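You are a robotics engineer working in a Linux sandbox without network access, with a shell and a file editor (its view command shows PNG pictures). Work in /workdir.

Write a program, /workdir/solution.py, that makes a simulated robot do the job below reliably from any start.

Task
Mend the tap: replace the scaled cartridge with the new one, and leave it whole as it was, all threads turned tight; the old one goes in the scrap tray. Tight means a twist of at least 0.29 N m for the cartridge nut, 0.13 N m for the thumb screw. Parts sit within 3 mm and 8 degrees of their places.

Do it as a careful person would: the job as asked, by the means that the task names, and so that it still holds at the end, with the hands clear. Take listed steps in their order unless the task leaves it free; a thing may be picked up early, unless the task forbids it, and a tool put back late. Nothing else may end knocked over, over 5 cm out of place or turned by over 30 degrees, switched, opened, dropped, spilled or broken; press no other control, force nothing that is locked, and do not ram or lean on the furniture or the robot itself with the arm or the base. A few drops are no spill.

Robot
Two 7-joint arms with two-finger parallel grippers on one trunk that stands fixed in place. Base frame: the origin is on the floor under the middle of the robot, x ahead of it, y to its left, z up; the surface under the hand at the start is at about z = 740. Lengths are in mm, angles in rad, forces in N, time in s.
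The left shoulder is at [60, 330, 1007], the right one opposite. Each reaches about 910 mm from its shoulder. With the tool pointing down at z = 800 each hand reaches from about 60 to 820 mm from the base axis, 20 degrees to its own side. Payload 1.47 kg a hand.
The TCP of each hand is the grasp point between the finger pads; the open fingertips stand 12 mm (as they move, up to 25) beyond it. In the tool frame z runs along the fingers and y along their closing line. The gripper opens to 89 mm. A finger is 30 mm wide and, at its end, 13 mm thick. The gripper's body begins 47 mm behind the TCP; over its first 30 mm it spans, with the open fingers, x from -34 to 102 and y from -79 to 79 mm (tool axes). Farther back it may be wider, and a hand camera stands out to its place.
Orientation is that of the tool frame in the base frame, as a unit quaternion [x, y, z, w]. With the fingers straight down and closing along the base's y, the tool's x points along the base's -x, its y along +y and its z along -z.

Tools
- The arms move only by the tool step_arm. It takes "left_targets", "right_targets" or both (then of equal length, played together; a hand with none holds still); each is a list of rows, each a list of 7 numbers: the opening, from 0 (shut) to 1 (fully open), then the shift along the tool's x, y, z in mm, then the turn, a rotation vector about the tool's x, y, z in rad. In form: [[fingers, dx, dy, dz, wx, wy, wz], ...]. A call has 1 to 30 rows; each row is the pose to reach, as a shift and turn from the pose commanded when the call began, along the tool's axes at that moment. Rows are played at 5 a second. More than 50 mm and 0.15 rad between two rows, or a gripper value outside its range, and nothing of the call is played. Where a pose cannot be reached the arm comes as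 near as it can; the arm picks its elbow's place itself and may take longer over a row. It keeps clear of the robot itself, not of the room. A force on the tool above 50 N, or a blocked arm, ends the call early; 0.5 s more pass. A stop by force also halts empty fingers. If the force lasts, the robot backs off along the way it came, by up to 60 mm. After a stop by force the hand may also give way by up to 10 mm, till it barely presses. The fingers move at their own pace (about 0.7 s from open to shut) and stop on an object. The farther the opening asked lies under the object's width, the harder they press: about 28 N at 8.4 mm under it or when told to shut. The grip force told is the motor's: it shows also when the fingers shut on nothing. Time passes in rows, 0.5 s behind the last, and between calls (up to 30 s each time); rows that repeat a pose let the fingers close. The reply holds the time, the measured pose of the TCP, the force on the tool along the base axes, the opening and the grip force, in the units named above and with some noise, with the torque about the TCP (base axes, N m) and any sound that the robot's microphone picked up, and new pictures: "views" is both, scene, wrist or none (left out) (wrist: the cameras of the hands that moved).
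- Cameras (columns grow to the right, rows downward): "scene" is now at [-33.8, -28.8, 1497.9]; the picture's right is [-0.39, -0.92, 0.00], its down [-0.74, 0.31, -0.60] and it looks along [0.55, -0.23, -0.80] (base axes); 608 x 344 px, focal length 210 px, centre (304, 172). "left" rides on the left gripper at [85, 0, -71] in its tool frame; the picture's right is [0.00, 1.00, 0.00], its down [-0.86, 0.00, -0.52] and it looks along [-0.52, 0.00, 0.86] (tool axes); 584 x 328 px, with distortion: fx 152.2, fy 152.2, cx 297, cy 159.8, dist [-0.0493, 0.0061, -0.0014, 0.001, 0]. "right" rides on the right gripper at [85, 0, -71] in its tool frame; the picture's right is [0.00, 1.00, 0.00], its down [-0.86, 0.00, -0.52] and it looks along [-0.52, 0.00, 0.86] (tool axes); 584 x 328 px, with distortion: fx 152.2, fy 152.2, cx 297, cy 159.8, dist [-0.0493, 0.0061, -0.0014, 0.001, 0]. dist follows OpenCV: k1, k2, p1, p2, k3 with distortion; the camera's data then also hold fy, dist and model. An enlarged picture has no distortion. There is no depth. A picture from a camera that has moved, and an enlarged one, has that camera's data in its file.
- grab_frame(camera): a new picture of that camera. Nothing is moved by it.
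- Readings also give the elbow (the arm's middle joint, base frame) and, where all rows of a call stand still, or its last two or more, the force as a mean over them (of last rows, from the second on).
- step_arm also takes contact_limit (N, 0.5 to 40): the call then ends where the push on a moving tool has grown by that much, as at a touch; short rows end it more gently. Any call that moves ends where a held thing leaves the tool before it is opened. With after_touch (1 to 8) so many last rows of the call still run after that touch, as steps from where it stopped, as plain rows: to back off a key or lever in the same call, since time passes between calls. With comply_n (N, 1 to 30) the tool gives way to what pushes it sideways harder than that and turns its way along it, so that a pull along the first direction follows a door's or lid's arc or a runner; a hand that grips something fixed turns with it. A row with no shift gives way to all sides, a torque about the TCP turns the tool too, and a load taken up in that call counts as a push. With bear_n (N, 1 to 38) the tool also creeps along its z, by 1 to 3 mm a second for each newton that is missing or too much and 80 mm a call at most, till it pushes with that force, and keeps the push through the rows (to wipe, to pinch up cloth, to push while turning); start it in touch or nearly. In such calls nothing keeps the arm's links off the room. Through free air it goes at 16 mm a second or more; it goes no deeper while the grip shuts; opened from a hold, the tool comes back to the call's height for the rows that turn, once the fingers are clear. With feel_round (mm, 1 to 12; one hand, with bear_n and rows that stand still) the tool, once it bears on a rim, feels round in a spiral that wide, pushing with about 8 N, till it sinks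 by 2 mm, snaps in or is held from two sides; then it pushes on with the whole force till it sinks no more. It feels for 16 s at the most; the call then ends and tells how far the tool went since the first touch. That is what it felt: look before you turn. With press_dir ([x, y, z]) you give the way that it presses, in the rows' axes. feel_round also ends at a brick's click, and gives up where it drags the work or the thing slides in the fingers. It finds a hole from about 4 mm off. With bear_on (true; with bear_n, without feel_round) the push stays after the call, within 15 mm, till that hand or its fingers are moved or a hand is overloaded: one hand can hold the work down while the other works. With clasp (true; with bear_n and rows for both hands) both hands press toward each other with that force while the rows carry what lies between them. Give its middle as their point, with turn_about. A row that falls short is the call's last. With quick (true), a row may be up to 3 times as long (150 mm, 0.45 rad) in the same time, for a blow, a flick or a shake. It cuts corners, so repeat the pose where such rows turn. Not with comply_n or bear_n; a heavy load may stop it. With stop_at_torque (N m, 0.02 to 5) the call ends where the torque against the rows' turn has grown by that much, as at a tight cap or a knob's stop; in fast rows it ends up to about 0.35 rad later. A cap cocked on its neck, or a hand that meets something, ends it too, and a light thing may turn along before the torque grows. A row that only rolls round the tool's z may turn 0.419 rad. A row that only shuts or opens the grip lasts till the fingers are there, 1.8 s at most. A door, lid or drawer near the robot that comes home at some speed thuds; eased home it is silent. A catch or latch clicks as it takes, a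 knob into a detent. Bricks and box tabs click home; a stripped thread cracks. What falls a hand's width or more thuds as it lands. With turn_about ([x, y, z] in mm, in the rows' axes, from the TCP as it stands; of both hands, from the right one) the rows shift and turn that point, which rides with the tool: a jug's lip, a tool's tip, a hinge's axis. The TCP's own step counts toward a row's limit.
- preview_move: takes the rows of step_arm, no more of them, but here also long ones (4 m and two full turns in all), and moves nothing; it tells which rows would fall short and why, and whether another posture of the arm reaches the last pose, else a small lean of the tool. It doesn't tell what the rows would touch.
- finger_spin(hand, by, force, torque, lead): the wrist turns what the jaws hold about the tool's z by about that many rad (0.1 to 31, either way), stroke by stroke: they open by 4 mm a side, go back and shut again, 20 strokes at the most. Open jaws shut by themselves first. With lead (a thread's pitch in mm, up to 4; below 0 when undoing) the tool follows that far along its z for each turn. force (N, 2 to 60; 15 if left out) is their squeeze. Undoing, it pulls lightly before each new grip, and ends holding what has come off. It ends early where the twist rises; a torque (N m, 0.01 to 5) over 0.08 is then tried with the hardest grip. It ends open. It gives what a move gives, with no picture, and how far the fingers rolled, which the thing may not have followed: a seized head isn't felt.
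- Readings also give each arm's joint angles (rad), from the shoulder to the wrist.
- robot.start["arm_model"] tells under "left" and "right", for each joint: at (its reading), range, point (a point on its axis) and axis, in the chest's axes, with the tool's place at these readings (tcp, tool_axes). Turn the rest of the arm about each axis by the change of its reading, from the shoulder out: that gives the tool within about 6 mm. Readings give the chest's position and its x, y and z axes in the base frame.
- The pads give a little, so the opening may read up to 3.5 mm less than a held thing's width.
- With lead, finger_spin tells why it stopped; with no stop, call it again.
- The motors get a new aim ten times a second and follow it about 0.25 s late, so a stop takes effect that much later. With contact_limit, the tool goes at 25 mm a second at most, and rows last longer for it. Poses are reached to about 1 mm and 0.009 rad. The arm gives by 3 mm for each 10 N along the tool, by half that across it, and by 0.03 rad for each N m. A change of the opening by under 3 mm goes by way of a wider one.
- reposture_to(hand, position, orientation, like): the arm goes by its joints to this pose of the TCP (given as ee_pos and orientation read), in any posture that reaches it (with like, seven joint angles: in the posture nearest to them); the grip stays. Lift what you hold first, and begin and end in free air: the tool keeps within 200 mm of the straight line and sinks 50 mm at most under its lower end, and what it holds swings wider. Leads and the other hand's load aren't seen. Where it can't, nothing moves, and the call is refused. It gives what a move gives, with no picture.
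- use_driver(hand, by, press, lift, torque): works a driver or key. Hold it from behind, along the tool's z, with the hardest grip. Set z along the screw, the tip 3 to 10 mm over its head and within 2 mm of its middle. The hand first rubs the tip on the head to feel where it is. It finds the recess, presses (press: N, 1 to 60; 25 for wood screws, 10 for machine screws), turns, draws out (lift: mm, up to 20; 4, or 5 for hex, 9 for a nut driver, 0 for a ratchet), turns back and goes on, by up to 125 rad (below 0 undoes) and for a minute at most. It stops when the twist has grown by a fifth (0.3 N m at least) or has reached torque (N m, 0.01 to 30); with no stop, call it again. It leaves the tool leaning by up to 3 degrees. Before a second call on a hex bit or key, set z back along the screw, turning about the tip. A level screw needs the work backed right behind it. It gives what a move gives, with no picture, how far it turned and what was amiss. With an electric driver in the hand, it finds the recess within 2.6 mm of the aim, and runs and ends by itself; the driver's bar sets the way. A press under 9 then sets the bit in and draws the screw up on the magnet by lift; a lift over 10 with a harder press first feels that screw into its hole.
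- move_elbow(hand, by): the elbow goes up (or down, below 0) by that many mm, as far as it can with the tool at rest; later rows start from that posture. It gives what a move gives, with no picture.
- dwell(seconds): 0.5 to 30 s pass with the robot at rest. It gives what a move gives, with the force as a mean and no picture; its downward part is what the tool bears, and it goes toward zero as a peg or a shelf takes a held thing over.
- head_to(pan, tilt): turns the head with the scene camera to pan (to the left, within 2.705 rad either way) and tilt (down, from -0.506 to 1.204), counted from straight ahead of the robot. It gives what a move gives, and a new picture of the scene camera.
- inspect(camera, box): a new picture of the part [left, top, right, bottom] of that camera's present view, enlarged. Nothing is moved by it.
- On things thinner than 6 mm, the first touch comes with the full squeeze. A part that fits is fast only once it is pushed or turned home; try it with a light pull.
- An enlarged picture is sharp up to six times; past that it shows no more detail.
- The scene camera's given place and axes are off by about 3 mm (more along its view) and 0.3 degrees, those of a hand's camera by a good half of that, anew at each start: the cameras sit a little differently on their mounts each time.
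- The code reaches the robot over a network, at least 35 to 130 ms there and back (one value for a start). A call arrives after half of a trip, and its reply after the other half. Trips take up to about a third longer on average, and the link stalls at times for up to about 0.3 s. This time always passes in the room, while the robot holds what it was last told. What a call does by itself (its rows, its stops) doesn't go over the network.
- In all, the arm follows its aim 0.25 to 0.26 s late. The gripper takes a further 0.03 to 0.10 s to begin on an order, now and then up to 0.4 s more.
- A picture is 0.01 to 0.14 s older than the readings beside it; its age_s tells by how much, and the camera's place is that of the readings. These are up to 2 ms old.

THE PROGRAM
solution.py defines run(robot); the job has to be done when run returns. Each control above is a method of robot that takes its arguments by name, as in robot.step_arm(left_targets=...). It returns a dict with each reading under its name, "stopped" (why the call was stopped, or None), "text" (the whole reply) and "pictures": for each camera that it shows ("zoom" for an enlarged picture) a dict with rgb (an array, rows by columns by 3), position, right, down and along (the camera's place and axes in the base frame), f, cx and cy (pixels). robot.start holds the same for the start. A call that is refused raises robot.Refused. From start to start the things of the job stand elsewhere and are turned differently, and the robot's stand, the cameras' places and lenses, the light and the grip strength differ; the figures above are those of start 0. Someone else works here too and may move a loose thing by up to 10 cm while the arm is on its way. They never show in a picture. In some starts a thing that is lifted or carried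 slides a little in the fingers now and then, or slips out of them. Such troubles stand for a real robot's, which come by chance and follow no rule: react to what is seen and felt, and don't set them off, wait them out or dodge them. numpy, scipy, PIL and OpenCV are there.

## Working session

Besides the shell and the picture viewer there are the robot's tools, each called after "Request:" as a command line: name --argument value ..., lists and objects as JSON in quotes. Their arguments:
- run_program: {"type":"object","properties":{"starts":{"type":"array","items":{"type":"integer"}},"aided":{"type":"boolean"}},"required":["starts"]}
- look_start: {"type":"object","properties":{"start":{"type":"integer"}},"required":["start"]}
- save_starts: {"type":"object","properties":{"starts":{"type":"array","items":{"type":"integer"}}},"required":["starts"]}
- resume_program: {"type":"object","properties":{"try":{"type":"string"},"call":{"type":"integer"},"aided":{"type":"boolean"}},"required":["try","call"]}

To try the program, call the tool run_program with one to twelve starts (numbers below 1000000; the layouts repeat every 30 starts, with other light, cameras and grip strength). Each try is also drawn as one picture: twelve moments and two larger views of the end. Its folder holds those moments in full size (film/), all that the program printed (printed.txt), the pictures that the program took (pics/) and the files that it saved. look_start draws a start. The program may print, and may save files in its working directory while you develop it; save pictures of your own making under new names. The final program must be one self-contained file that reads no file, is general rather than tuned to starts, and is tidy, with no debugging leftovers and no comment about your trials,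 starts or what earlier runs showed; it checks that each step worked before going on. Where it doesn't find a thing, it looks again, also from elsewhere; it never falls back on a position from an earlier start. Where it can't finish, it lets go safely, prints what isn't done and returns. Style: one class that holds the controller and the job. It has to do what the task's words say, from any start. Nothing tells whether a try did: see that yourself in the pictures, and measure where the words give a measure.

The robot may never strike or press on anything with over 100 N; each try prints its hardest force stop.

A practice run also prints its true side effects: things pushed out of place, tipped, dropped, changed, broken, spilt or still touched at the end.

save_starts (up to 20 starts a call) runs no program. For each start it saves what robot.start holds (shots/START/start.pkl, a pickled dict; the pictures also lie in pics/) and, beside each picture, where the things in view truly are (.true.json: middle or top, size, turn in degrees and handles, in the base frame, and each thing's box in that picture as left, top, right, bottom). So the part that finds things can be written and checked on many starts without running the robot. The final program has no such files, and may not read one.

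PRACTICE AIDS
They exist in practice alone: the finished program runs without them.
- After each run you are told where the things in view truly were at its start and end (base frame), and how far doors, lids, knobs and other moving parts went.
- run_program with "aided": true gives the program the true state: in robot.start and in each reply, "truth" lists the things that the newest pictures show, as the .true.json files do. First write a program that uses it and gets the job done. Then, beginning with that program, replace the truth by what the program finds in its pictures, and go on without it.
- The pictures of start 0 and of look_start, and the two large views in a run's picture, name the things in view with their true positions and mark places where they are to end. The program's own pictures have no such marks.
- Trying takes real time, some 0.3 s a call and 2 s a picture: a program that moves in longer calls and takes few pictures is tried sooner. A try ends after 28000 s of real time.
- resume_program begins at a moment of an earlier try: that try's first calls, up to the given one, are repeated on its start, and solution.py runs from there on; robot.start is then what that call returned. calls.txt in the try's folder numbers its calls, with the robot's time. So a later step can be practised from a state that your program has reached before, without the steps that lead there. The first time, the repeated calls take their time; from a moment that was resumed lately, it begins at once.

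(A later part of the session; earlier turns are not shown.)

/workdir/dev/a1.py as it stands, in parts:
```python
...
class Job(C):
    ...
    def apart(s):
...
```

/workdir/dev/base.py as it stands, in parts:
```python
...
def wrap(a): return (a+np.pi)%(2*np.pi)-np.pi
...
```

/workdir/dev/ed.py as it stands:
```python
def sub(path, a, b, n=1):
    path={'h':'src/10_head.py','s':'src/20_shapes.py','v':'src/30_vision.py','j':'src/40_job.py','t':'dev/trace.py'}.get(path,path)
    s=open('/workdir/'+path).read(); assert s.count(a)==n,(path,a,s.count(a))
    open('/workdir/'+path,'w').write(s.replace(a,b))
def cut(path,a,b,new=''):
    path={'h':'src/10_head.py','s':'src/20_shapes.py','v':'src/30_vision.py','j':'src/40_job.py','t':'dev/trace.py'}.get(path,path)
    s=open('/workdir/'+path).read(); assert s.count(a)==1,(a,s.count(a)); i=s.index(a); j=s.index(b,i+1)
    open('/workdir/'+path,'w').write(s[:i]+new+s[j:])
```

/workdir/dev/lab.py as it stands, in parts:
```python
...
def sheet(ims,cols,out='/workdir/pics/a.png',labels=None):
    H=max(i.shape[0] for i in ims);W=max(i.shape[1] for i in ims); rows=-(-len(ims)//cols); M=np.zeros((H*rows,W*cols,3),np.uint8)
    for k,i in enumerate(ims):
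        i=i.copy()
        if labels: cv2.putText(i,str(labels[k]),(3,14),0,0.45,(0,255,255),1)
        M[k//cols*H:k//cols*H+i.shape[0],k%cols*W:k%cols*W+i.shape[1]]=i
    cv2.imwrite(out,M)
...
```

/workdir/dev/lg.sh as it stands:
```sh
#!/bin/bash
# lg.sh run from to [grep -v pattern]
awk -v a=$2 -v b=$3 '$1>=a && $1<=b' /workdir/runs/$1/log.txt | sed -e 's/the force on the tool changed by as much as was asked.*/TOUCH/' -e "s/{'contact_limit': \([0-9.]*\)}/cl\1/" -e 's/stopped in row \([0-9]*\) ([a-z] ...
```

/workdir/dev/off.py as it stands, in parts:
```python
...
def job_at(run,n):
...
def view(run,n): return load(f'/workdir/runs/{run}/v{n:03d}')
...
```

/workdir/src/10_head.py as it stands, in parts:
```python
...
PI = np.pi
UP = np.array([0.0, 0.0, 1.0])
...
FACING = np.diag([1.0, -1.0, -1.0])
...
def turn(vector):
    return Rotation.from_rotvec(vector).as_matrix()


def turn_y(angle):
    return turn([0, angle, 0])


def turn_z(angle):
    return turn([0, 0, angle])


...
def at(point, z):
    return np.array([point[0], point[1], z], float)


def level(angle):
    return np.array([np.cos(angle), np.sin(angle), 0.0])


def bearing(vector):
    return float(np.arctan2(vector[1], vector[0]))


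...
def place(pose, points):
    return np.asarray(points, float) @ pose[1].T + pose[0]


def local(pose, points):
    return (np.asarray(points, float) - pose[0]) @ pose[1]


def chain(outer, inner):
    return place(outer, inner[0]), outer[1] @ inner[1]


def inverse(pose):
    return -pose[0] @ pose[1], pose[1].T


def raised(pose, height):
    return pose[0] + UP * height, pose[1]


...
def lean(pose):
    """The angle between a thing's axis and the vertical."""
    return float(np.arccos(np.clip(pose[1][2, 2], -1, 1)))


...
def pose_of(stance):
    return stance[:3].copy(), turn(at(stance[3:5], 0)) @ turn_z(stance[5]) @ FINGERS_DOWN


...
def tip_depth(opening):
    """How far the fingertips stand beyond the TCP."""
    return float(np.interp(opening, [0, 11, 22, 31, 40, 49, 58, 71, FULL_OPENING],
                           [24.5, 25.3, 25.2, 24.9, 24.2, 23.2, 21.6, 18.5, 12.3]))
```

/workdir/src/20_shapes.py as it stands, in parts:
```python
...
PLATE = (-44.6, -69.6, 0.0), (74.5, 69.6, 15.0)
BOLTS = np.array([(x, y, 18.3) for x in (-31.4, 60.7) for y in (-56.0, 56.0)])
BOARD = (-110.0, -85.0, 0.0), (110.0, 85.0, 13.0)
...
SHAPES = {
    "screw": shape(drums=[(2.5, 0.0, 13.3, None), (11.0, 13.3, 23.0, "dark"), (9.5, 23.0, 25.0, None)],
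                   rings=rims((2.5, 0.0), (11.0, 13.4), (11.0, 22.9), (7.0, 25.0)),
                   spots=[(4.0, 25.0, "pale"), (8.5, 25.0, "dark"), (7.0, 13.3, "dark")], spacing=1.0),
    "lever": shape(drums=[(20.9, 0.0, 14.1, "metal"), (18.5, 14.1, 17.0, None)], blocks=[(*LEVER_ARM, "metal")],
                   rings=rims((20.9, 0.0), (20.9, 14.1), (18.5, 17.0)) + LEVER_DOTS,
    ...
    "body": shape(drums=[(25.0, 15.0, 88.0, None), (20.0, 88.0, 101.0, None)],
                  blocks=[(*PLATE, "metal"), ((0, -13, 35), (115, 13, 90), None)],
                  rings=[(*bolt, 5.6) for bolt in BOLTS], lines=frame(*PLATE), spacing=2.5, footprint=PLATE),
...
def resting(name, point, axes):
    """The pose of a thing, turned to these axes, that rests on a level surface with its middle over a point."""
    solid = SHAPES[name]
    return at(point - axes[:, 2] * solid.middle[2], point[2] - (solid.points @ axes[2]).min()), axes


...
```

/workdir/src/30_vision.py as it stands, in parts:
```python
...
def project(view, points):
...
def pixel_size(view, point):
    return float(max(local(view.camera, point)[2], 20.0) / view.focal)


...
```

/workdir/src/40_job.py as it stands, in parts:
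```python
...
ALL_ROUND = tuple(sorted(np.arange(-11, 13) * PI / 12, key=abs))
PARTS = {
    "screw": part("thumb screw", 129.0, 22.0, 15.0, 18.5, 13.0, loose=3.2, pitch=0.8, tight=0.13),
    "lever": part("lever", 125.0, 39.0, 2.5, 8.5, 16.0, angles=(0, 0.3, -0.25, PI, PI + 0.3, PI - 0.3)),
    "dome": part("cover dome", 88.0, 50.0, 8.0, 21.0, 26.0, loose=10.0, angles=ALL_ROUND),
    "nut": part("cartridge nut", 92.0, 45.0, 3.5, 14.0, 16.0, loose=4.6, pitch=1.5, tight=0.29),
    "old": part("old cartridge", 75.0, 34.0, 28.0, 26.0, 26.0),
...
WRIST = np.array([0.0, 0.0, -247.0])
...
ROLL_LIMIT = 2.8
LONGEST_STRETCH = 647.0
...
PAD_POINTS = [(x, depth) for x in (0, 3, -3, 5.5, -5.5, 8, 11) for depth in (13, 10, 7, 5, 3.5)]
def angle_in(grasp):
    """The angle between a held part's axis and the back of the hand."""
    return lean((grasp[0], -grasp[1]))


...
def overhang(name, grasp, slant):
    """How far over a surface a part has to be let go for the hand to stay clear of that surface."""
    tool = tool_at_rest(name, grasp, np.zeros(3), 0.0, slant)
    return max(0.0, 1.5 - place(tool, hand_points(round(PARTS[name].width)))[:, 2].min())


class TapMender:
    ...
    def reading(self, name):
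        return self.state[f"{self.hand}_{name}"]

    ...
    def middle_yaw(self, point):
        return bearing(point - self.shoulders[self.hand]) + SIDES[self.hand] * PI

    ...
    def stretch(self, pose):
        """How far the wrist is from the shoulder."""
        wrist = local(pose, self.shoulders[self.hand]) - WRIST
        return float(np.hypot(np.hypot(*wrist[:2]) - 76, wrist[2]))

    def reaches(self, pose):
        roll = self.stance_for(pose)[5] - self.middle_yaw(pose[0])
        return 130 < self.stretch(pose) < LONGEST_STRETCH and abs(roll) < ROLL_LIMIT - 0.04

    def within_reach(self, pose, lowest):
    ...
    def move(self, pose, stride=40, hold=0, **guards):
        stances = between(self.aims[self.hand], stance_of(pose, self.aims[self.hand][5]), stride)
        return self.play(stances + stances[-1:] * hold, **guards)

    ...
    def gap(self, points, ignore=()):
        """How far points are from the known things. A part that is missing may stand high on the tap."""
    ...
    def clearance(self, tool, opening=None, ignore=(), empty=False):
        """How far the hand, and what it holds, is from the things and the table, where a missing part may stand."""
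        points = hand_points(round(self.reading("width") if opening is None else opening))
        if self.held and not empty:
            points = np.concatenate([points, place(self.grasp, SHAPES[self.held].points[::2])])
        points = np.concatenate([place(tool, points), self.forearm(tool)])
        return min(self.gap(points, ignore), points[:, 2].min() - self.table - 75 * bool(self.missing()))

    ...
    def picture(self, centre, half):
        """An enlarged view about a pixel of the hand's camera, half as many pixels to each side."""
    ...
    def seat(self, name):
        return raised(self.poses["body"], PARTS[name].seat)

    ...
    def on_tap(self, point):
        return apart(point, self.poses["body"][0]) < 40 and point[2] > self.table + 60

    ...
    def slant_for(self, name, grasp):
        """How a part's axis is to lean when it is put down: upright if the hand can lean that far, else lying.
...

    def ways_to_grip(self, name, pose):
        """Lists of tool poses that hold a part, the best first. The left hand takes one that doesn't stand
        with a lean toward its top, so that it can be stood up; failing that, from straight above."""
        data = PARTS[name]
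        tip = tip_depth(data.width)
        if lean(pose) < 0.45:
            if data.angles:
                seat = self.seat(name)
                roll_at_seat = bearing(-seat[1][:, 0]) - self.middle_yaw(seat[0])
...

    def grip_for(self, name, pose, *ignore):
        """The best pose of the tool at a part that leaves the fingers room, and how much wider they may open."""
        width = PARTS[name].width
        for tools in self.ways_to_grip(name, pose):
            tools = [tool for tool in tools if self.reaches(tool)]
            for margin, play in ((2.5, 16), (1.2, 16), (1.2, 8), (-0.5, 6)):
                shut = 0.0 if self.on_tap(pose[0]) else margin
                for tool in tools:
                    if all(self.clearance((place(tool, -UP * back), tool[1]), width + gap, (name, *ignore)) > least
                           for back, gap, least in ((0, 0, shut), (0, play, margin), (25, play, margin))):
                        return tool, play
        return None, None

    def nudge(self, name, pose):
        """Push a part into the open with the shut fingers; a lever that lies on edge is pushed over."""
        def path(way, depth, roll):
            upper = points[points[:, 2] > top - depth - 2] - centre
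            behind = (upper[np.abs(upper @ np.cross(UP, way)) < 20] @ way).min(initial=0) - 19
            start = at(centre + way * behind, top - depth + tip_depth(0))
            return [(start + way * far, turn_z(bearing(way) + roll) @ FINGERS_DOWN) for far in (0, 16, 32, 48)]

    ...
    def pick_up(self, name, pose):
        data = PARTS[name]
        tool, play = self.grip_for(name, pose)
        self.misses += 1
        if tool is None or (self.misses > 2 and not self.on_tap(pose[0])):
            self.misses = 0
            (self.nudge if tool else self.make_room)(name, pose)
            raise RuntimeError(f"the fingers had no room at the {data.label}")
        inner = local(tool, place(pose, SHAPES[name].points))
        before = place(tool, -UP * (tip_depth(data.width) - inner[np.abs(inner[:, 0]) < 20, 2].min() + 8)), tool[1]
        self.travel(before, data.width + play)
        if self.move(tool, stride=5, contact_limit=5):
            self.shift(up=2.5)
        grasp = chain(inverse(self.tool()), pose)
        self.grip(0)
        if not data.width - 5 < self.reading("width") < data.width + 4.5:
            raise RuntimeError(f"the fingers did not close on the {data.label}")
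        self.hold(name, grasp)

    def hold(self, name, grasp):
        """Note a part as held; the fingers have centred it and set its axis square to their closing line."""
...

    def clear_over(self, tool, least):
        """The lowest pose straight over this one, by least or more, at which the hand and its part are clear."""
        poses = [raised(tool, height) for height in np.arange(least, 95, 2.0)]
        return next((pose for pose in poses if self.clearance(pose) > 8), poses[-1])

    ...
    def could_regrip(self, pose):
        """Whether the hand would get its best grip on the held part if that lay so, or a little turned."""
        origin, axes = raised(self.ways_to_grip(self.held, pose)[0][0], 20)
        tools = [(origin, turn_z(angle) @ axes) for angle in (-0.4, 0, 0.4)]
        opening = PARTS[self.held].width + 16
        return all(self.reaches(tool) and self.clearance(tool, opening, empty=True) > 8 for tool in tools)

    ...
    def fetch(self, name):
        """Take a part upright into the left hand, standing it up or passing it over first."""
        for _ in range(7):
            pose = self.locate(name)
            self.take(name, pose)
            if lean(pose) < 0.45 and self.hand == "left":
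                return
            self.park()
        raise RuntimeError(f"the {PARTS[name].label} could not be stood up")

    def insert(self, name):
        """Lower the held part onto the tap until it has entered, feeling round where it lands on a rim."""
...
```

```bash
cd /workdir && W=200 dev/lg.sh 033_start92 630 790 | grep -v " spot \|examine\|is_bare" | sed 's/ \[[^]]*\] F/ F/; s/ Mz [^ ]*//' | head -70
```

```text
 630 . 1 l [283.3 -9.3 768.9] t0.00 y3.19 F [-0.1, 0.8, 0.6] w 45.4 27.7 
 630 > lift l
 631 . 3 l [283. -9.6 784.7] t0.00 y3.19 F [0.5, 0.9, -0.2] w 45.4 27.8 cl35 
 631 > insert l nut
 632 . 2 l [283.9 -10.2 792.2] t0.00 y3.60 F [0.7, 0.1, -0.5] w 52.9 0.1 
 634 DROP nut from [283.4 -10.5 763.7] to [281.0, -10.0, 751.0] t0 tap [447.1 50.1 740.1]
 634 ! insert RuntimeError('the cartridge nut slipped out of the fingers')
 634 ! put_on RuntimeError('the cartridge nut slipped out of the fingers')
 634 > make_safe l
 635 . 1 l [283.8 -10.3 792.1] t0.00 y3.60 F [-0.1, -0.4, 0.2] w 66.8 0.1 
 637 . 4 l [283. -11. 832.1] t0.00 y3.60 F [0.0, -0.2, -0.1] w 66.8 0.1 
 637 > put_on l nut
 637 > watch_tap l
 641 . 17 l [447.4 51.6 1009.9] t0.00 y2.52 F [-0.9, 0.0, 0.0] w 88.9 0.1 
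 641 > locate l nut
 641 > watch_tap l
 643 . 3 l [447.4 50.5 1009.9] t0.00 y2.52 F [-0.7, -1.0, -0.3] w 88.9 0.2 
 646 . 6 l [446.8 50.4 897.3] t0.00 y2.52 F [-0.8, -0.6, 0.0] w 88.9 0.0 
 651 . 12 l [457.5 36.1 936.1] t0.00 y4.46 F [0.5, -0.4, -0.3] w 88.9 0.0 
 651 any nut [v83 v82] [([451.7 50.7 860.5] ln2.27 x0.60 z-2.51) 0.22] ERR[163.9 55.7 102.4] t130/0 dyaw 60 6.2s
 660 . 15 l [427.5 69.8 1039.5] t0.01 y3.14 F [-0.1, 0.5, 0.6] w 88.9 0.0 
 670 . 14 l [282. -10.2 844. ] t0.00 y3.14 F [-0.2, 0.2, -0.2] w 88.9 0.1 
 673 . 9 l [281. -9.2 844.4] t0.00 y4.75 F [-0.7, 0.4, -0.4] w 88.9 0.2 
 673 any nut [v90 v89] [([281.4 -9.5 740.1] ln0.00 x0.59 z-0.28) 0.63] ERR[0.4 0.5 0.1] t0/0 dyaw 59 4.1s
 673 < locate ([281.5 -9.5 740.1] ln0.00 x0.59 z-0.26) ERR[0.5 0.5 0.1] t0/0 dyaw 59
 673 > pick_up l nut ([281.5 -9.5 740.1] ln0.00 x0.59 z-0.26)
 680 . 6 l [281.3 -9.5 793.4] t0.00 y4.75 F [0.7, -0.2, -0.2] w 60.9 0.1 
 682 . 6 l [281. -9. 767.4] t0.00 y4.75 F [0.3, 0.4, 0.2] w 60.9 0.0 cl5 
 683 . 1 l [281.1 -8.8 767.4] t0.00 y4.75 F [0.3, -0.5, 0.2] w 0.0 22.3 
 683 ! pick_up RuntimeError('the fingers did not close on the cartridge nut')
 683 ! put_on RuntimeError('the fingers did not close on the cartridge nut')
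 683 > make_safe l
 684 . 1 l [281.1 -8.8 767.4] t0.00 y4.75 F [-0.8, 0.5, -0.3] w 30.1 0.1 
 685 . 4 l [280.8 -9.1 807.4] t0.00 y4.75 F [0.1, 0.1, -0.6] w 30.1 0.2 
 685 > put_on l nut
 685 > watch_tap l
 690 . 21 l [446.5 50.8 1010.4] t0.00 y2.52 F [0.8, 0.0, 0.8] w 88.8 0.1 
 690 > locate l nut
 695 . 18 l [281.1 -8. 803.4] t0.00 y3.45 F [-0.5, 0.5, 1.1] w 88.8 0.1 
 695 > watch_tap l
 701 . 18 l [448.2 50.1 1010.6] t0.00 y2.52 F [-0.1, 0.6, 0.2] w 88.8 0.2 
 704 . 7 l [447.8 49.3 899.2] t0.00 y2.52 F [-0.3, 0.1, 0.2] w 88.8 0.1 
 709 . 12 l [460.2 36.2 935.3] t0.00 y4.46 F [0.5, 0.2, -0.2] w 88.8 0.0 
 709 any nut [v95 v94] [([463.2 50.9 851.2] ln1.54 x2.51 z-2.38) 0.23] ERR[129.2 2.3 100.5] t87/0 dyaw 172 5.1s
 718 . 15 l [427.2 69.8 1039.1] t0.00 y3.14 F [-0.4, 0.3, 0.4] w 88.8 0.0 
 726 . 19 l [359.9 59.9 1150.3] t0.01 y-0.00 F [0.4, -0.2, 1.0] w 88.8 0.0 
 734 . 14 l [329.4 40.2 840.9] t0.01 y-0.00 F [0.0, 0.5, 0.7] w 88.8 0.2 
 738 . 9 l [326.4 42.6 855.4] t0.00 y1.67 F [-0.1, -0.2, 0.0] w 88.8 0.2 
 738 any nut [v107 v106] [([326.8 41.8 739.6] ln0.01 x0.19 z-2.04) 0.42] ERR[0.8 0.6 -0.4] t0/0 dyaw 40 3.7s
 738 < locate ([326.8 41.6 739.6] ln0.00 x0.19 z-2.84) ERR[0.8 0.6 -0.4] t0/0 dyaw 40
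 738 > pick_up l nut ([326.8 41.6 739.6] ln0.00 x0.19 z-2.84)
 738 > make_room l nut ([326.8 41.6 739.6] ln0.00 x0.19 z-2.84)
 738 > nudge l nut ([326.8 41.6 739.6] ln0.00 x0.19 z-2.84)
 738 ! pick_up RuntimeError('the fingers had no room at the cartridge nut')
 738 ! put_on RuntimeError('the fingers had no room at the cartridge nut')
 738 > make_safe l
 745 . 1 l [326.4 42.6 855.3] t0.00 y1.67 F [0.5, 0.6, -0.1] w 88.8 0.1 
 747 . 5 l [327.1 41.8 896.2] t0.00 y1.67 F [0.0, 0.2, -0.5] w 88.8 0.1 
 747 > put_on l nut
 747 > watch_tap l
 751 . 15 l [447.2 50. 1010. ] t0.00 y2.51 F [-0.4, 0.3, -0.1] w 88.8 0.1 
 751 > locate l nut
 756 . 20 l [324.9 41.5 803. ] t0.00 y0.37 F [-0.1, 0.6, -0.4] w 88.8 0.0 
 756 < locate ([326.6 41.8 739.9] ln0.01 x0.19 z-1.95) ERR[0.5 0.7 -0.1] t0/0 dyaw 40
 756 > pick_up l nut ([326.6 41.8 739.9] ln0.01 x0.19 z-1.95)
 756 > make_room l nut ([326.6 41.8 739.9] ln0.01 x0.19 z-1.95)
 756 > nudge l nut ([326.6 41.8 739.9] ln0.01 x0.19 z-1.95)
 756 ! pick_up RuntimeError('the fingers had no room at the cartridge nut')
 756 ! put_on RuntimeError('the fingers had no room at the cartridge nut')
 756 > make_safe l
```

```bash
cd /workdir && W=200 dev/lg.sh 033_start91 255 345 ' \. ' | grep -v " spot \|is_bare" | head -24;  grep -n "lever" runs/033_start91/log.txt | sed 's/  */ /g' | awk '$2>1000' | grep -v spot | head -24 | cut -c1-170
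```

```text
 255 > park l
 259 DROP lever from [514.3 -128.9 904.5] to [510.0, -99.0, 747.0] t6 tap [646.9 -50. 739.8]
 259 ! park RuntimeError('the lever slipped out of the fingers')
 259 ! set_aside RuntimeError('the lever slipped out of the fingers')
 259 > make_safe l
 262 > set_aside l lever
 262 > locate l lever
 262 > watch_tap l
 266 > examine l lever ([646.9 -50. 864.8] ln0.00 x-3.14 z2.37)
 282 any lever [v45 v44] [([630.5 -69.3 859.7] ln1.65 x3.13 z1.56) 0.23] ERR[86.7 38.6 110.3] t94/6 dyaw -29 12.4s
 282 < examine [([630.5 -69.3 859.7] ln1.65 x3.13 z1.56) 0.00] ERR[86.7 38.6 110.3] t94/6 dyaw -29
 298 > examine l lever ([540.1 -82.3 741.7] ln0.09 x-2.53 z-2.53)
 332 any lever [v53 v52] [([540.7 -82.4 742. ] ln0.10 x-2.64 z-2.56) 0.62] ERR[0.3 -0.1 -0.1] t5/6 dyaw 0 12.0s
 332 < examine [([540.7 -82.4 742. ] ln0.10 x-2.64 z-2.56) 0.62] ERR[0.3 -0.1 -0.1] t5/6 dyaw 0
 332 < locate ([540.7 -82.4 742. ] ln0.10 x-2.64 z-2.56) ERR[0.3 -0.1 -0.1] t5/6 dyaw 0
 332 > set_aside l dome
 332 > locate l dome
 332 > examine l dome ([646.9 -50. 827.8] ln0.00 x-3.14 z2.37)
816:1005 > put_on l lever
823:1009 > locate l lever
824:1009 > examine l lever ([571. -33.1 741. ] ln0.11 x-2.71 z-2.38)
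829:1025 any lever [v138 v137] [([542.3 -64.4 741.7] ln0.14 x-2.98 z-2.58) 0.61] ERR[ 0.1 0.4 -1.1] tilt 7/6 dyaw 0 age 0 10.1s
832:1025 > pick_up l lever ([542.3 -64.4 741.7] ln0.14 x-2.98 z-2.58)
833:1025 > make_room l lever ([542.3 -64.4 741.7] ln0.14 x-2.98 z-2.58)
834:1025 > nudge l lever ([542.3 -64.4 741.7] ln0.14 x-2.98 z-2.58)
844:1050 > put_on l lever
851:1054 > locate l lever
852:1054 > examine l lever ([579.8 -43. 741.7] ln0.14 x-2.98 z-2.58)
857:1070 any lever [v141 v140] [([545.3 -66.1 740.9] ln0.10 x3.07 z3.06) 0.63] ERR[ 0.7 0.3 -1. ] tilt 5/6 dyaw 0 age 0 11.6s
860:1070 > pick_up l lever ([545.3 -66.1 740.9] ln0.10 x3.07 z3.06)
861:1070 > make_room l lever ([545.3 -66.1 740.9] ln0.10 x3.07 z3.06)
862:1070 > nudge l lever ([545.3 -66.1 740.9] ln0.10 x3.07 z3.06)
872:1097 > put_on l lever
879:1102 > locate l lever
880:1102 > examine l lever ([587.2 -55.2 740.9] ln0.10 x3.07 z3.06)
885:1123 any lever [v144 v143] [([546.2 -66.6 741.8] ln0.15 x2.88 z-2.76) 0.56] ERR[ 0.5 -0.3 -0.7] tilt 8/6 dyaw 0 age 0 14.7s
888:1123 > pick_up l lever ([546.2 -66.6 741.8] ln0.15 x2.88 z-2.76)
889:1123 > make_room l lever ([546.2 -66.6 741.8] ln0.15 x2.88 z-2.76)
890:1123 > nudge l lever ([546.2 -66.6 741.8] ln0.15 x2.88 z-2.76)
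900:1152 > put_on l lever
907:1156 > locate l lever
908:1156 > examine l lever ([565.6 -71.8 741.8] ln0.15 x2.88 z-2.76)
```

```bash
cd /workdir && cat dev/lab.py dev/off.py | head -90; python3 -c "
import cv2,numpy as np
ims=[cv2.imread(f) for f in ['runs/033_start92/v106.png','runs/033_start92/v107.png','runs/033_start91/v140.png','runs/033_start91/v141.png']]
print([i.shape for i in ims]); cv2.imwrite('pics/a.png',np.vstack([np.hstack(ims[:2]),np.hstack(ims[2:])]))"
```

```text
import json,glob,os,sys
for f in sorted(glob.glob('/workdir/src/[1-3]*.py')): exec(open(f).read())
def load(path,mount=np.zeros(6)):
    path=path[:-4] if path.endswith('.png') else path
    d=json.load(open(path+'.json')); d['rgb']=cv2.imread(path+'.png')[:,:,::-1].copy()
    T=(np.array(d['tcp']),Rotation.from_quat(d['quat']).as_matrix())
    mount=np.array(d['mount']) if 'mount' in d else np.r_[local(T,d['position'])+mount[:3],mount[3:]]
    import re,pickle
    m=re.search(r'start(\d+)',path); f=m and f'/workdir/shots/{m[1]}/start.pkl'
    bal=np.array(d['balance']) if 'balance' in d else balance_of(pickle.load(open(f,'rb'))['pictures'][d['hand']]) if m and os.path.exists(f) and not os.environ.get('NOBAL') else np.ones(3)
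    v=make_view(d,T,d['width'],mount,bal)
    v.truth={t['name']:t for t in d.get('truth') or []}; v.path=path; return v
def draw(v,things,sc=2,crop=None,rot=True):
    im=cv2.resize(v.picture['rgb'][:,:,::-1],None,fx=sc,fy=sc,interpolation=cv2.INTER_CUBIC); allp=[]
    for i,(s,p) in enumerate(things):
        pts,n=contour(v,s,p,things[:i]+things[i+1:]); px=(project(v,place(p,pts))+0.5)*sc-0.5; allp+=list(px)
        for q in px: cv2.circle(im,(int(q[0]*16),int(q[1]*16)),10,(255,0,255),-1,cv2.LINE_AA,4)
    if crop and allp:
        c=np.mean(allp,0).astype(int); x0=int(np.clip(c[0]-crop[0]//2,0,max(0,im.shape[1]-crop[0]))); y0=int(np.clip(c[1]-crop[1]//2,0,max(0,im.shape[0]-crop[1]))); im=im[y0:y0+crop[1],x0:x0+crop[0]]
    return im[::-1,::-1].copy() if rot else im
def sheet(ims,cols,out='/workdir/pics/a.png',labels=None):
    H=max(i.shape[0] for i in ims);W=max(i.shape[1] for i in ims); rows=-(-len(ims)//cols); M=np.zeros((H*rows,W*cols,3),np.uint8)
    for k,i in enumerate(ims):
        i=i.copy()
        if labels: cv2.putText(i,str(labels[k]),(3,14),0,0.45,(0,255,255),1)
        M[k//cols*H:k//cols*H+i.shape[0],k%cols*W:k%cols*W+i.shape[1]]=i
    cv2.imwrite(out,M)
np.set_printoptions(precision=2,suppress=True,linewidth=170)
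exec(open('/workdir/dev/lab.py').read())
exec(open('/workdir/src/40_job.py').read())
import pickle
def job_at(run,n):
    s=int(run.split('start')[1])%30
    R=SimpleNamespace(start=pickle.load(open(f'/workdir/shots/{s}/start.pkl','rb')))
    job=TapMender(R); d=json.load(open(f'/workdir/runs/{run}/v{n:03d}.json')); job.hand=d['hand']
    job.poses={k:(np.array(p),np.array(r)) for k,(p,r) in d['poses'].items()}; job.table=job.poses['body'][0][2]
    job.held=d['held']; job.grasp=d['grasp'] and tuple(np.array(x) for x in d['grasp']); job.mounts[job.hand]=np.array(d['mount'])
    job.state[job.hand+'_ee_pos']=d['tcp']; job.state[job.hand+'_orientation']=d['quat']; job.state[job.hand+'_width']=d['width']
    job.aims[job.hand]=job.stance_for(job.tool())
    return job
def view(run,n): return load(f'/workdir/runs/{run}/v{n:03d}')
def fits(run): return [json.loads(l) for l in open(f'/workdir/runs/{run}/fits.jsonl')]
def P(f): return np.array(f['p']),np.array(f['R'])
[(327, 584, 3), (327, 584, 3), (327, 584, 3), (327, 584, 3)]
```

View /workdir/pics/a.png

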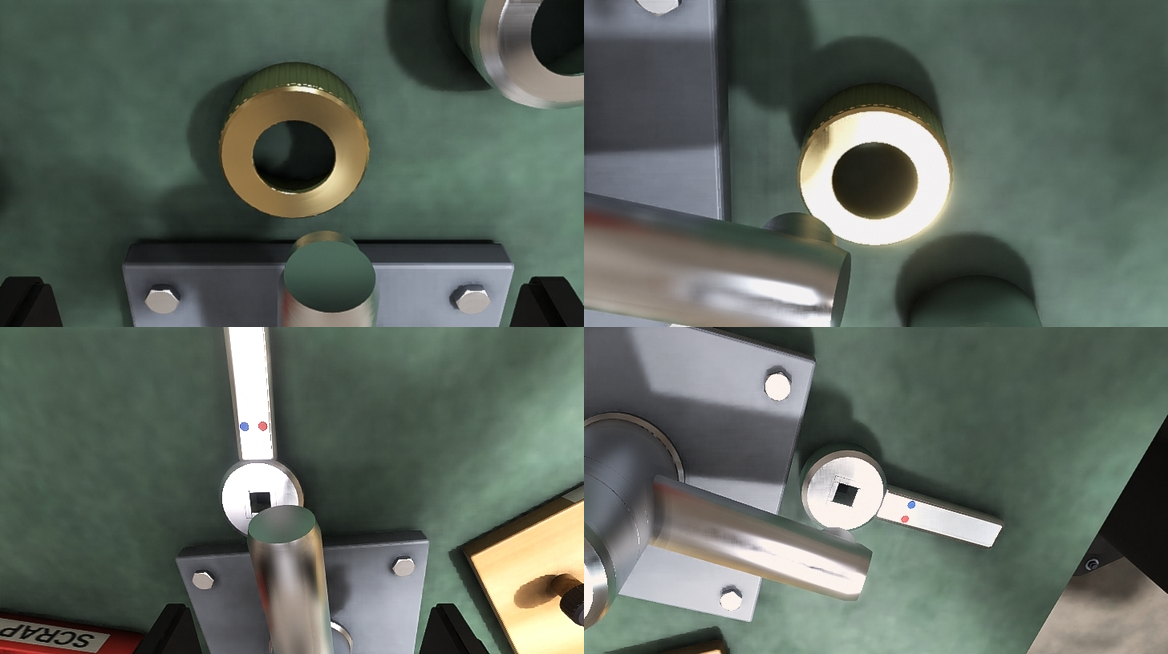

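```bash
cd /workdir && cat > dev/t43.py <<'EOF'
exec(open('/workdir/dev/off.py').read())
def tri(obs,tap):
    f=lambda x: np.concatenate([project(v,place(tap,x))-p for v,p in obs])
    r=least_squares(f,[100,0,70.]); return r.x,r.fun
j=job_at('033_start91',140); tap=j.poses['body']; a,b=view('033_start91',140),view('033_start91',141)
print(tri([(a,(281,524-327)),(b,(866-584,574-327))],tap))
j2=job_at('033_start92',106); c,d=view('033_start92',106),view('033_start92',107)
print(tri([(c,(329,277)),(d,(841-584,290))],j2.poses['body']))
for v,px,t in ((a,68,tap),(c,92,j2.poses['body'])): print(px*pixel_size(v,place(t,[105,0,72])))
# root of the spout
def ray(v,px,t):
    f=lambda x: project(v,place(t,[x[0],0,x[1]]))-px
    return least_squares(f,[50,60.]).x
for px in ((657-584,510-327),(760-584,542-327),(866-584,574-327),(840-584,530-327)): print(ray(b,px,tap))
EOF
python3 dev/t43.py; ls runs/033_start88/film | head -20
```

```text
(array([113.08,   0.04,  67.02]), array([-1.54, -1.24, -2.15,  1.41]))
(array([112.92,   0.16,  66.17]), array([-3.76, -4.14, -3.35,  4.38]))
22.17640007081264
22.21708973971628
[22.36 50.11]
[67.77 58.  ]
[114.23  65.2 ]
[105.06  24.41]
00_0s.png
01_65s.png
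02_118s.png
03_196s.png
04_320s.png
05_430s.png
06_692s.png
07_922s.png
08_1166s.png
09_1445s.png
10_1706s.png
11_2028s.png
```

```bash
cd /workdir && W=170 dev/lg.sh 033_start88 383 560 ' \. ' | grep " any \|> examine" | head; echo; W=170 dev/lg.sh 033_start93 899 2113 ' \. ' | grep " any \|> pick\|nudge\|< locate" | head -30
```

```text
 390 > examine l lever ([547. 100.5 865.4] ln0.00 x3.14 z-2.02)
 406 any lever [v46 v45] [([547.1 99.4 864.4] ln3.04 x-3.11 z-2.58) 0.24] ERR[-3.4 27.9 60.8] t174/92 dyaw 144 10.2s
 421 > examine l lever ([558.6 47.3 760.9] ln1.58 x3.14 z-1.57)
 464 any lever [v53 v52] [([527.7 44.8 776.6] ln1.63 x2.21 z0.63) 0.23] ERR[-1.4 6.7 -27.8] t93/92 dyaw 89 13.7s
 543 > examine l lever ([547. 100.5 865.4] ln0.00 x3.14 z-2.02)

 922 any lever [v107 v106] [([590.1 0.2 870. ] ln3.02 x-3.07 z-0.09) 0.21] ERR[-7.5 -0.4 2.3] t172/53 dyaw 0 13.0s
1090 any lever [v128 v127] [([755.3 -70.7 754.6] ln1.68 x-1.57 z3.11) 0.45] ERR[181.9 -101.4 -110. ] t96/53 dyaw 85 10.5s
1128 any lever [v130 v129] [([612.6 53.1 755.3] ln1.48 x3.12 z1.56) 0.25] ERR[14. 64.4 -102.8] t84/53 dyaw -5 12.0s
1198 any lever [v139 v138] [([582.4 -0. 888.4] ln3.07 x-3.14 z1.90) 0.22] ERR[-16.8 2.5 25.7] t175/53 dyaw -3 11.8s
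1362 any lever [v166 v165] [([588.6 -0.4 877.5] ln3.01 x-3.10 z-0.32) 0.21] ERR[-9.1 -0.1 9.9] t172/53 dyaw -1 10.5s
1461 any lever [v180 v179] [([605.6 -195.4 743.4] ln1.40 x1.43 z-0.13) 0.15] ERR[53.5 -160.8 -111.7] t79/53 dyaw -101 14.3s
1582 any lever [v195 v194] [([588.4 -0.2 877.3] ln2.99 x3.12 z-0.22) 0.23] ERR[-9. 2.3 9. ] t171/53 dyaw -5 12.0s
1746 any lever [v217 v216] [([754.7 -140. 752.1] ln1.68 x1.55 z-3.14) 0.44] ERR[181.9 -104.8 -111. ] t96/53 dyaw -95 10.5s
1804 any lever [v226 v225] [([588.3 -0.5 877. ] ln3.04 x-3.14 z-0.85) 0.20] ERR[-10. 0.7 11.2] t173/53 dyaw -3 9.9s
1935 any lever [v247 v246] [([753.1 -67.4 770.5] ln1.70 x-1.57 z3.11) 0.47] ERR[179.6 -98.5 -92.4] t97/53 dyaw 85 9.1s
1935 < locate ([753.1 -67.4 770.5] ln1.70 x-1.57 z3.11) ERR[179.6 -98.5 -92.4] t97/53 dyaw 85
1935 > pick_up r lever ([753.1 -67.4 770.5] ln1.70 x-1.57 z3.11)
1935 > nudge r lever ([753.1 -67.4 770.5] ln1.70 x-1.57 z3.11)
1998 any lever [v252 v251] [([588.2 -1.6 872.9] ln3.03 x-3.13 z-0.32) 0.20] ERR[-9.7 -0.1 5.7] t173/53 dyaw -3 14.3s
2100 any lever [v266 v265] [([755. -98.8 752.4] ln1.65 x-1.60 z3.11) 0.40] ERR[180.5 -130.5 -101.7] t94/53 dyaw 84 8.7s
```

```bash
cd /workdir && cat > dev/t44.py <<'EOF'
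exec(open('/workdir/dev/off.py').read())
ims=[];lab=[]
for run,n in (('033_start88',45),('033_start88',46),('033_start88',52),('033_start88',53),('033_start93',106),('033_start93',107),('033_start93',246),('033_start93',247)):
    v=view(run,n); ims.append(v.picture['rgb'][:,:,::-1].copy()); lab.append(run[-2:]+' %d'%n)
j=job_at('033_start93',247); print({k:(p[0],lean(p)) for k,p in j.poses.items()})
sheet(ims,2,labels=lab)
EOF
python3 dev/t44.py
```

```text
{'body': (array([596.94,   0.18, 740.8 ]), 1.6924465733171346e-07), 'leaflet': (array([740.29,  11.09, 740.  ]), 0.4699998764827758), 'tray': (array([ 666.48, -169.3 ,  740.81]), 3.7579298653955955e-07), 'board': (array([517.51, 264.94, 740.79]), 9.884312124119404e-08), 'socket': (array([457.41, 215.92, 754.79]), 1.237783411580038e-07), 'screw': (array([458.6 , 215.75, 756.91]), 0.001640107401478393), 'old': (array([ 633.38, -164.37,  761.27]), 1.568106483013196), 'new': (array([596.77,   0.08, 814.56]), 0.005980691830749434), 'nut': (array([597.09,   0.63, 833.4 ]), 0.005390239079350441), 'dome': (array([596.8 ,   0.08, 829.57]), 0.0010008006961550056)}
```

View /workdir/pics/a.png

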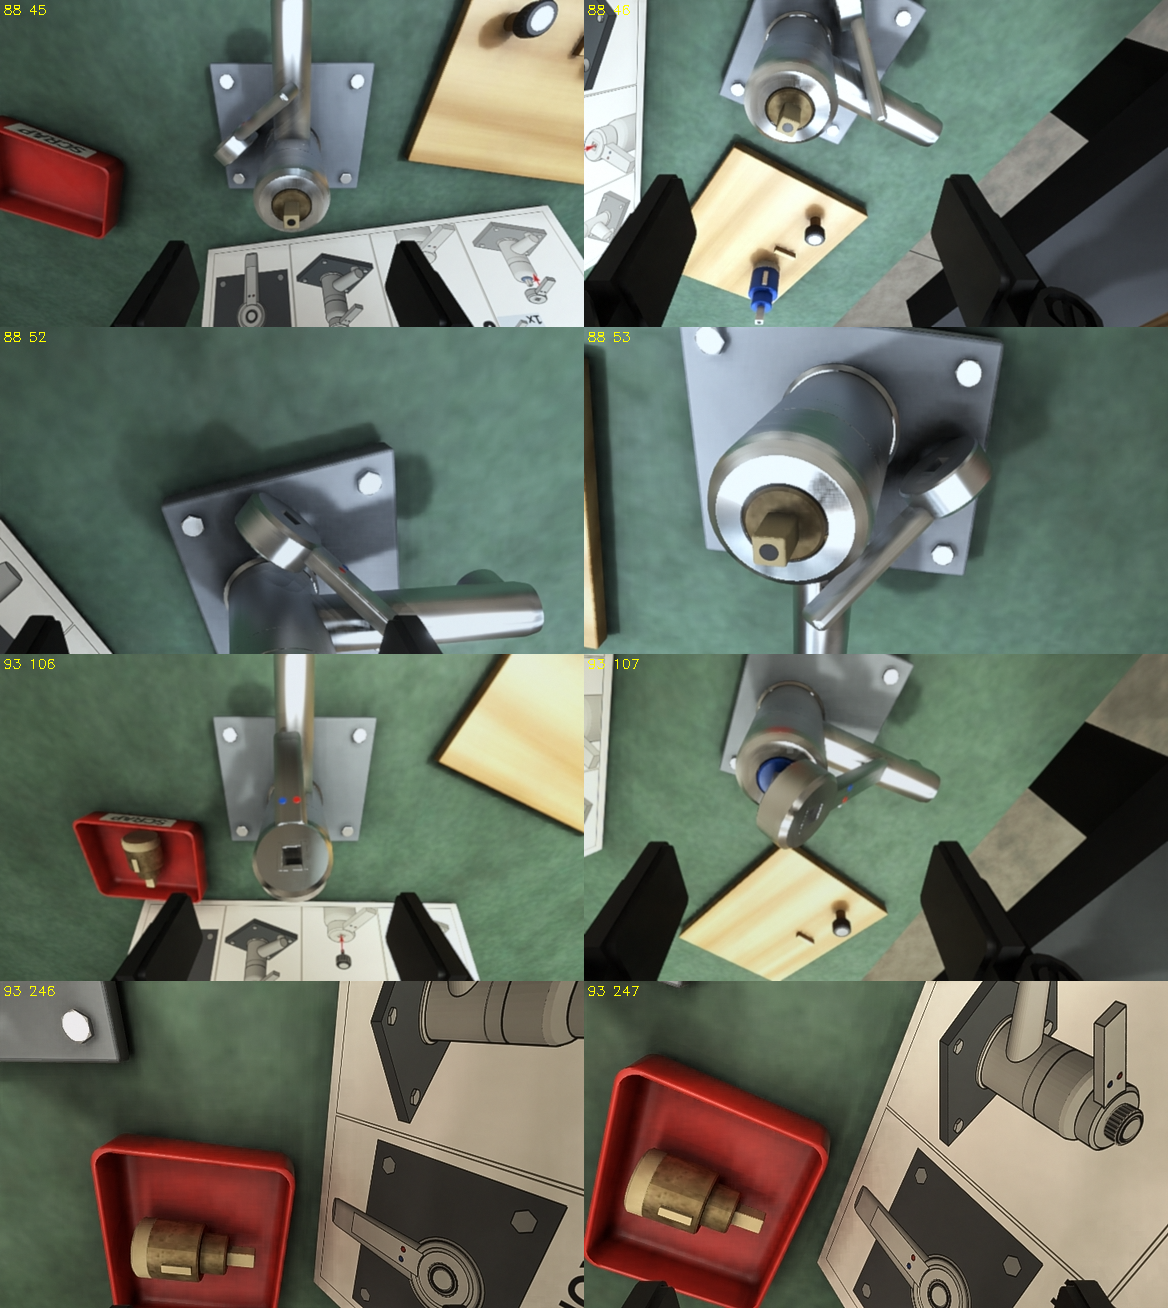

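```bash
cd /workdir && cat > dev/mc.py <<'EOF'
exec(open('/workdir/dev/off.py').read())
import time
rng=np.random.default_rng(int(sys.argv[2]) if len(sys.argv)>2 else 0); N=int(sys.argv[1])
base=job_at('033_start92',106)
def sample(job,name,kind):
    tap=job.poses['body']
    while 1:
        p=place(tap,[rng.uniform(-70,150),rng.uniform(-100,100),0]); yaw=rng.uniform(0,2*PI)
        ax=turn_z(yaw)@{'up':turn_y(0.1*(name=='lever')),'down':turn([PI,0,0]),'lie':turn_y(PI/2) if name!='screw' else turn_y(1.05)}[kind]
        if name=='lever' and kind=='lie': ax=turn_z(yaw)@turn_y(0.14)@turn([PI/2,0,0])
        q=local(tap,p); on=PLATE[0][0]+8<q[0]<PLATE[1][0]-8 and abs(q[1])<62
        pose=resting(name,at(p,job.table+15*on+0.2),ax)
        if job.gap(place(pose,SHAPES[name].points),(name,))>-0.1 and (on or job.gap(place(pose,SHAPES[name].points),(name,))>0.5): return pose,q
for name,kinds in (('nut','up down lie'),('lever','up down'),('dome','up down lie'),('screw','lie down'),('new','lie up')):
    for kind in kinds.split():
        res=[];bad=[]
        for i in range(N):
            job=base; tap=job.poses['body']; job.last_seen={}; job.held=None
            order=['new','nut','dome','lever','screw']
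            job.poses={'body':tap}; job.poses.update({n:job.seat(n) for n in order[:order.index(name)]})
            pose,q=sample(job,name,kind); job.poses[name]=pose
            tool,play=job.grip_for(name,pose)
            if tool is not None:
                r='g'
                if hasattr(job,'way_out'):
                    job.state['left_width']=PARTS[name].width
                    job.hold(name,chain(inverse(tool),pose)); t=raised(tool,3); e=job.way_out(t)
                    r='X' if e is None else 'g' if apart(e[0],t[0])<1 else 'd'
            else:
                r='-'
                class Stop(Exception): pass
                def tr(*a,**k): raise Stop
                job.travel=tr
                try: job.nudge(name,pose)
                except Stop: r='n'
            res.append(r)
            if r in '-X': bad.append('%s(%d,%d)'%(r,q[0],q[1]))
        print(name,kind,{k:res.count(k) for k in sorted(set(res))},*bad,flush=True)
EOF
cp src/40_job.py /tmp/job_before.py; (timeout 560 python3 dev/mc.py 30 > /tmp/mc_before.txt 2>&1; cat /tmp/mc_before.txt)
```

```text
nut up {'-': 7, 'g': 21, 'n': 2} -(138,-7) -(21,46) -(110,-4) -(108,12) -(140,-26) -(110,-16) -(123,2)
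nut down {'-': 4, 'g': 26} -(107,-2) -(113,-23) -(115,-15) -(103,11)
nut lie {'-': 1, 'g': 21, 'n': 8} -(13,41)
lever up {'-': 6, 'g': 13, 'n': 11} -(-15,45) -(117,30) -(54,29) -(33,-34) -(61,-28) -(129,-19)
lever down {'-': 3, 'g': 14, 'n': 13} -(38,34) -(123,0) -(-11,-56)
dome up {'g': 22, 'n': 8}
dome down {'g': 30}
dome lie {'g': 19, 'n': 11}
screw lie {'-': 9, 'g': 14, 'n': 7} -(3,-48) -(-30,-49) -(88,50) -(-19,32) -(-21,44) -(-35,26) -(-35,-6) -(130,-18) -(-16,49)
screw down {'-': 5, 'g': 25} -(-26,-29) -(56,-24) -(94,0) -(93,27) -(31,28)
new lie {'-': 1, 'g': 12, 'n': 17} -(116,15)
new up {'g': 28, 'n': 2}
```

```bash
cd /workdir && python3 - <<'EOF'
import sys; sys.path.insert(0,'dev')
from ed import *
sub('s','''((0, -13, 35), (115, 13, 90), None)],''','''*((*block, None) for block in SPOUT)],''')
sub('s','''BOLTS = np''','''SPOUT = ((0.0, -11.0, 38.0), (60.0, 11.0, 68.5)), ((60.0, -11.0, 42.0), (115.0, 11.0, 78.0))
BOLTS = np''')
cut('j','''    def ways_to_grip(self''','''    def grip_for(self''','''    def grips_on_axis(self, name, pose):
        """Tool poses along the axis of a standing part; at a keyed part, those that the wrist can bring to its seat."""
        data, seat = PARTS[name], self.seat(name)
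        if data.angles:
            roll_at_seat = bearing(-seat[1][:, 0]) - self.middle_yaw(seat[0])
            angles = [angle for angle in data.angles if abs(wrap(roll_at_seat + angle)) < ROLL_LIMIT]
        else:
            angles = np.add(ALL_ROUND, bearing(local(pose, pose[0] - level(self.aims[self.hand][5]))))
        return [chain(pose, (UP * (data.tips + higher + tip_depth(data.width)), turn_z(angle) @ FACING))
                for higher in (0, 3, 6) for angle in angles]

    def grips_at_waist(self, name, pose, tilt, directions):
        """Tool poses that lean toward one of the directions; first those with which the part is best put down."""
        def tool(direction, x, depth):
            axes = turn_z(direction) @ turn_y(tilt) @ FACING
            return place(pose, UP * data.waist) - axes @ [x, 0, tip_depth(data.width) - depth], axes

        def merit(entry):
            grasp = chain(inverse(tool(directions[0], *entry)), pose)
            return min(15 - abs(entry[0]), entry[1]) - overhang(name, grasp, self.slant_for(name, grasp))

        data = PARTS[name]
        return [tool(direction, *entry) for entry in sorted(PAD_POINTS, key=merit, reverse=True)
                for direction in directions]

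    def ways_to_grip(self, name, pose):
        """Lists of tool poses that hold a part, the best first. The left hand takes one that doesn't stand with
        a lean toward its top, so that it can be stood up. The later lists serve to get a part out of a tight place."""
        flat = not 0.45 < lean(pose) < 2.8
        if name == "lever" and abs(pose[1][2, 1]) > 0.35:
            return
        if flat:
            directions = [bearing(-pose[1][:, 0])] if name == "lever" else list(np.arange(12) * PI / 6)
        else:
            directions = [bearing(pose[1][:, 2])]
        opposite = [] if len(directions) > 1 else [directions[0] + PI]
        if lean(pose) < 0.45:
            yield self.grips_on_axis(name, pose)
        elif self.hand == "left" and name != "old":
            yield self.grips_at_waist(name, pose, 0.6, directions) + self.grips_at_waist(name, pose, 0.48, directions)
        if lean(pose) >= 0.45:
            yield self.grips_at_waist(name, pose, 0.0, directions + opposite)
        if name == "lever" and flat:
            height = place(pose, SHAPES[name].points)[:, 2].min() + PARTS[name].tips + tip_depth(PARTS[name].width)
            yield [(at(place(pose, [x, 0, 0]), height), turn_z(direction) @ FACING)
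                   for x in (42, 54, 66, 78) for direction in directions + opposite]
        yield self.grips_at_waist(name, pose, 0.6, directions + opposite)

''')
sub('j','''raised(self.ways_to_grip(self.held, pose)[0][0], 20)''','''raised(next(self.ways_to_grip(self.held, pose))[0], 20)''')
sub('j','''        before = place(tool, -UP * (tip_depth(data.width) - inner[np.abs(inner[:, 0]) < 20, 2].min() + 8)), tool[1]
''','''        inner = inner[np.abs(inner[:, 0]) < 20]
        before = place(tool, -UP * (tip_depth(data.width) - inner[:, 2].min() + 8)), tool[1]
''')
sub('j','''        if not data.width - 5 < self.reading("width") < data.width + 4.5:
            raise RuntimeError(f"the fingers did not close on the {data.label}")
        self.hold(name, grasp)
''','''        if not min(data.width, np.ptp(inner[:, 1])) - 5 < self.reading("width") < data.width + 4.5:
            raise RuntimeError(f"the fingers did not close on the {data.label}")
        self.hold(name, grasp)
        start = raised(pose_of(self.aims[self.hand]), 3)
        end = None if self.on_tap(pose[0]) else self.way_out(start)
        if end:
            self.move(start)
            self.move(end, stride=5, contact_limit=8)
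''')
sub('j','''    def clear_over(self''','''    def way_out(self, tool):
        """Where something overhangs the held part: the nearest level shift of the tool from which it can go up."""
        def clear(shifts):
            return all(self.clearance((tool[0] + shift, tool[1])) > least for shift in shifts)

        least, rise = min(self.clearance(tool), 2) - 1, UP * np.arange(0, 80, 8)[:, None]
        if clear(rise):
            return None
        shifts = (level(angle) * far for far in (16, 28, 40, 55, 70) for angle in np.arange(12) * PI / 6)
        return next(((tool[0] + shift, tool[1]) for shift in shifts
                     if clear(np.linspace(0, 1, 8)[:, None] * shift) and clear(0.85 * shift + rise)), None)

    def clear_over(self''')
sub('j','''            if lean(pose) < 0.45 and self.hand == "left":
                return
''','''            if self.hand == "left" and angle_in(self.grasp) < 0.25 and apart(self.grasp[0], (0, 0)) < 8 and lean(pose) < 0.45:
                return
''')
sub('j','''        return 130 < self.stretch(pose) < LONGEST_STRETCH and abs(roll) < ROLL_LIMIT - 0.04
''','''        from_body = min(apart(place(pose, WRIST), shoulder) if hand != self.hand else apart(place(pose, WRIST), (0, 0))
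                        for hand, shoulder in self.shoulders.items())
        return 130 < self.stretch(pose) < LONGEST_STRETCH and abs(roll) < ROLL_LIMIT - 0.04 and from_body > 190
''')
EOF
sed -i "s/r='X' if e is None else 'g' if apart(e\[0\],t\[0\])<1 else 'd'/c0=min(job.clearance(t),2)-1; r='d' if e else 'g' if min(job.clearance(raised(t,h)) for h in range(0,80,8))>c0 else 'X'/" dev/mc.py; timeout 570 python3 dev/mc.py 30
```

```text
nut up {'-': 1, 'd': 5, 'g': 24} -(48,-11)
nut down {'-': 1, 'd': 12, 'g': 17} -(57,20)
nut lie {'d': 3, 'g': 21, 'n': 6}
lever up {'-': 3, 'X': 1, 'd': 6, 'g': 13, 'n': 7} -(-15,45) -(54,29) -(33,-34) X(61,-28)
lever down {'-': 2, 'd': 7, 'g': 17, 'n': 4} -(38,34) -(-11,-56)
dome up {'-': 1, 'd': 6, 'g': 23} -(102,-23)
dome down {'d': 6, 'g': 24}
dome lie {'g': 22, 'n': 8}
screw lie {'-': 9, 'd': 2, 'g': 13, 'n': 6} -(-30,-33) -(59,-29) -(104,-24) -(-15,-40) -(90,-26) -(-33,-35) -(117,-13) -(-35,-20) -(33,-47)
screw down {'-': 1, 'd': 3, 'g': 23, 'n': 3} -(-19,32)
new lie {'-': 1, 'd': 3, 'g': 15, 'n': 11} -(46,-13)
new up {'d': 3, 'g': 26, 'n': 1}
```

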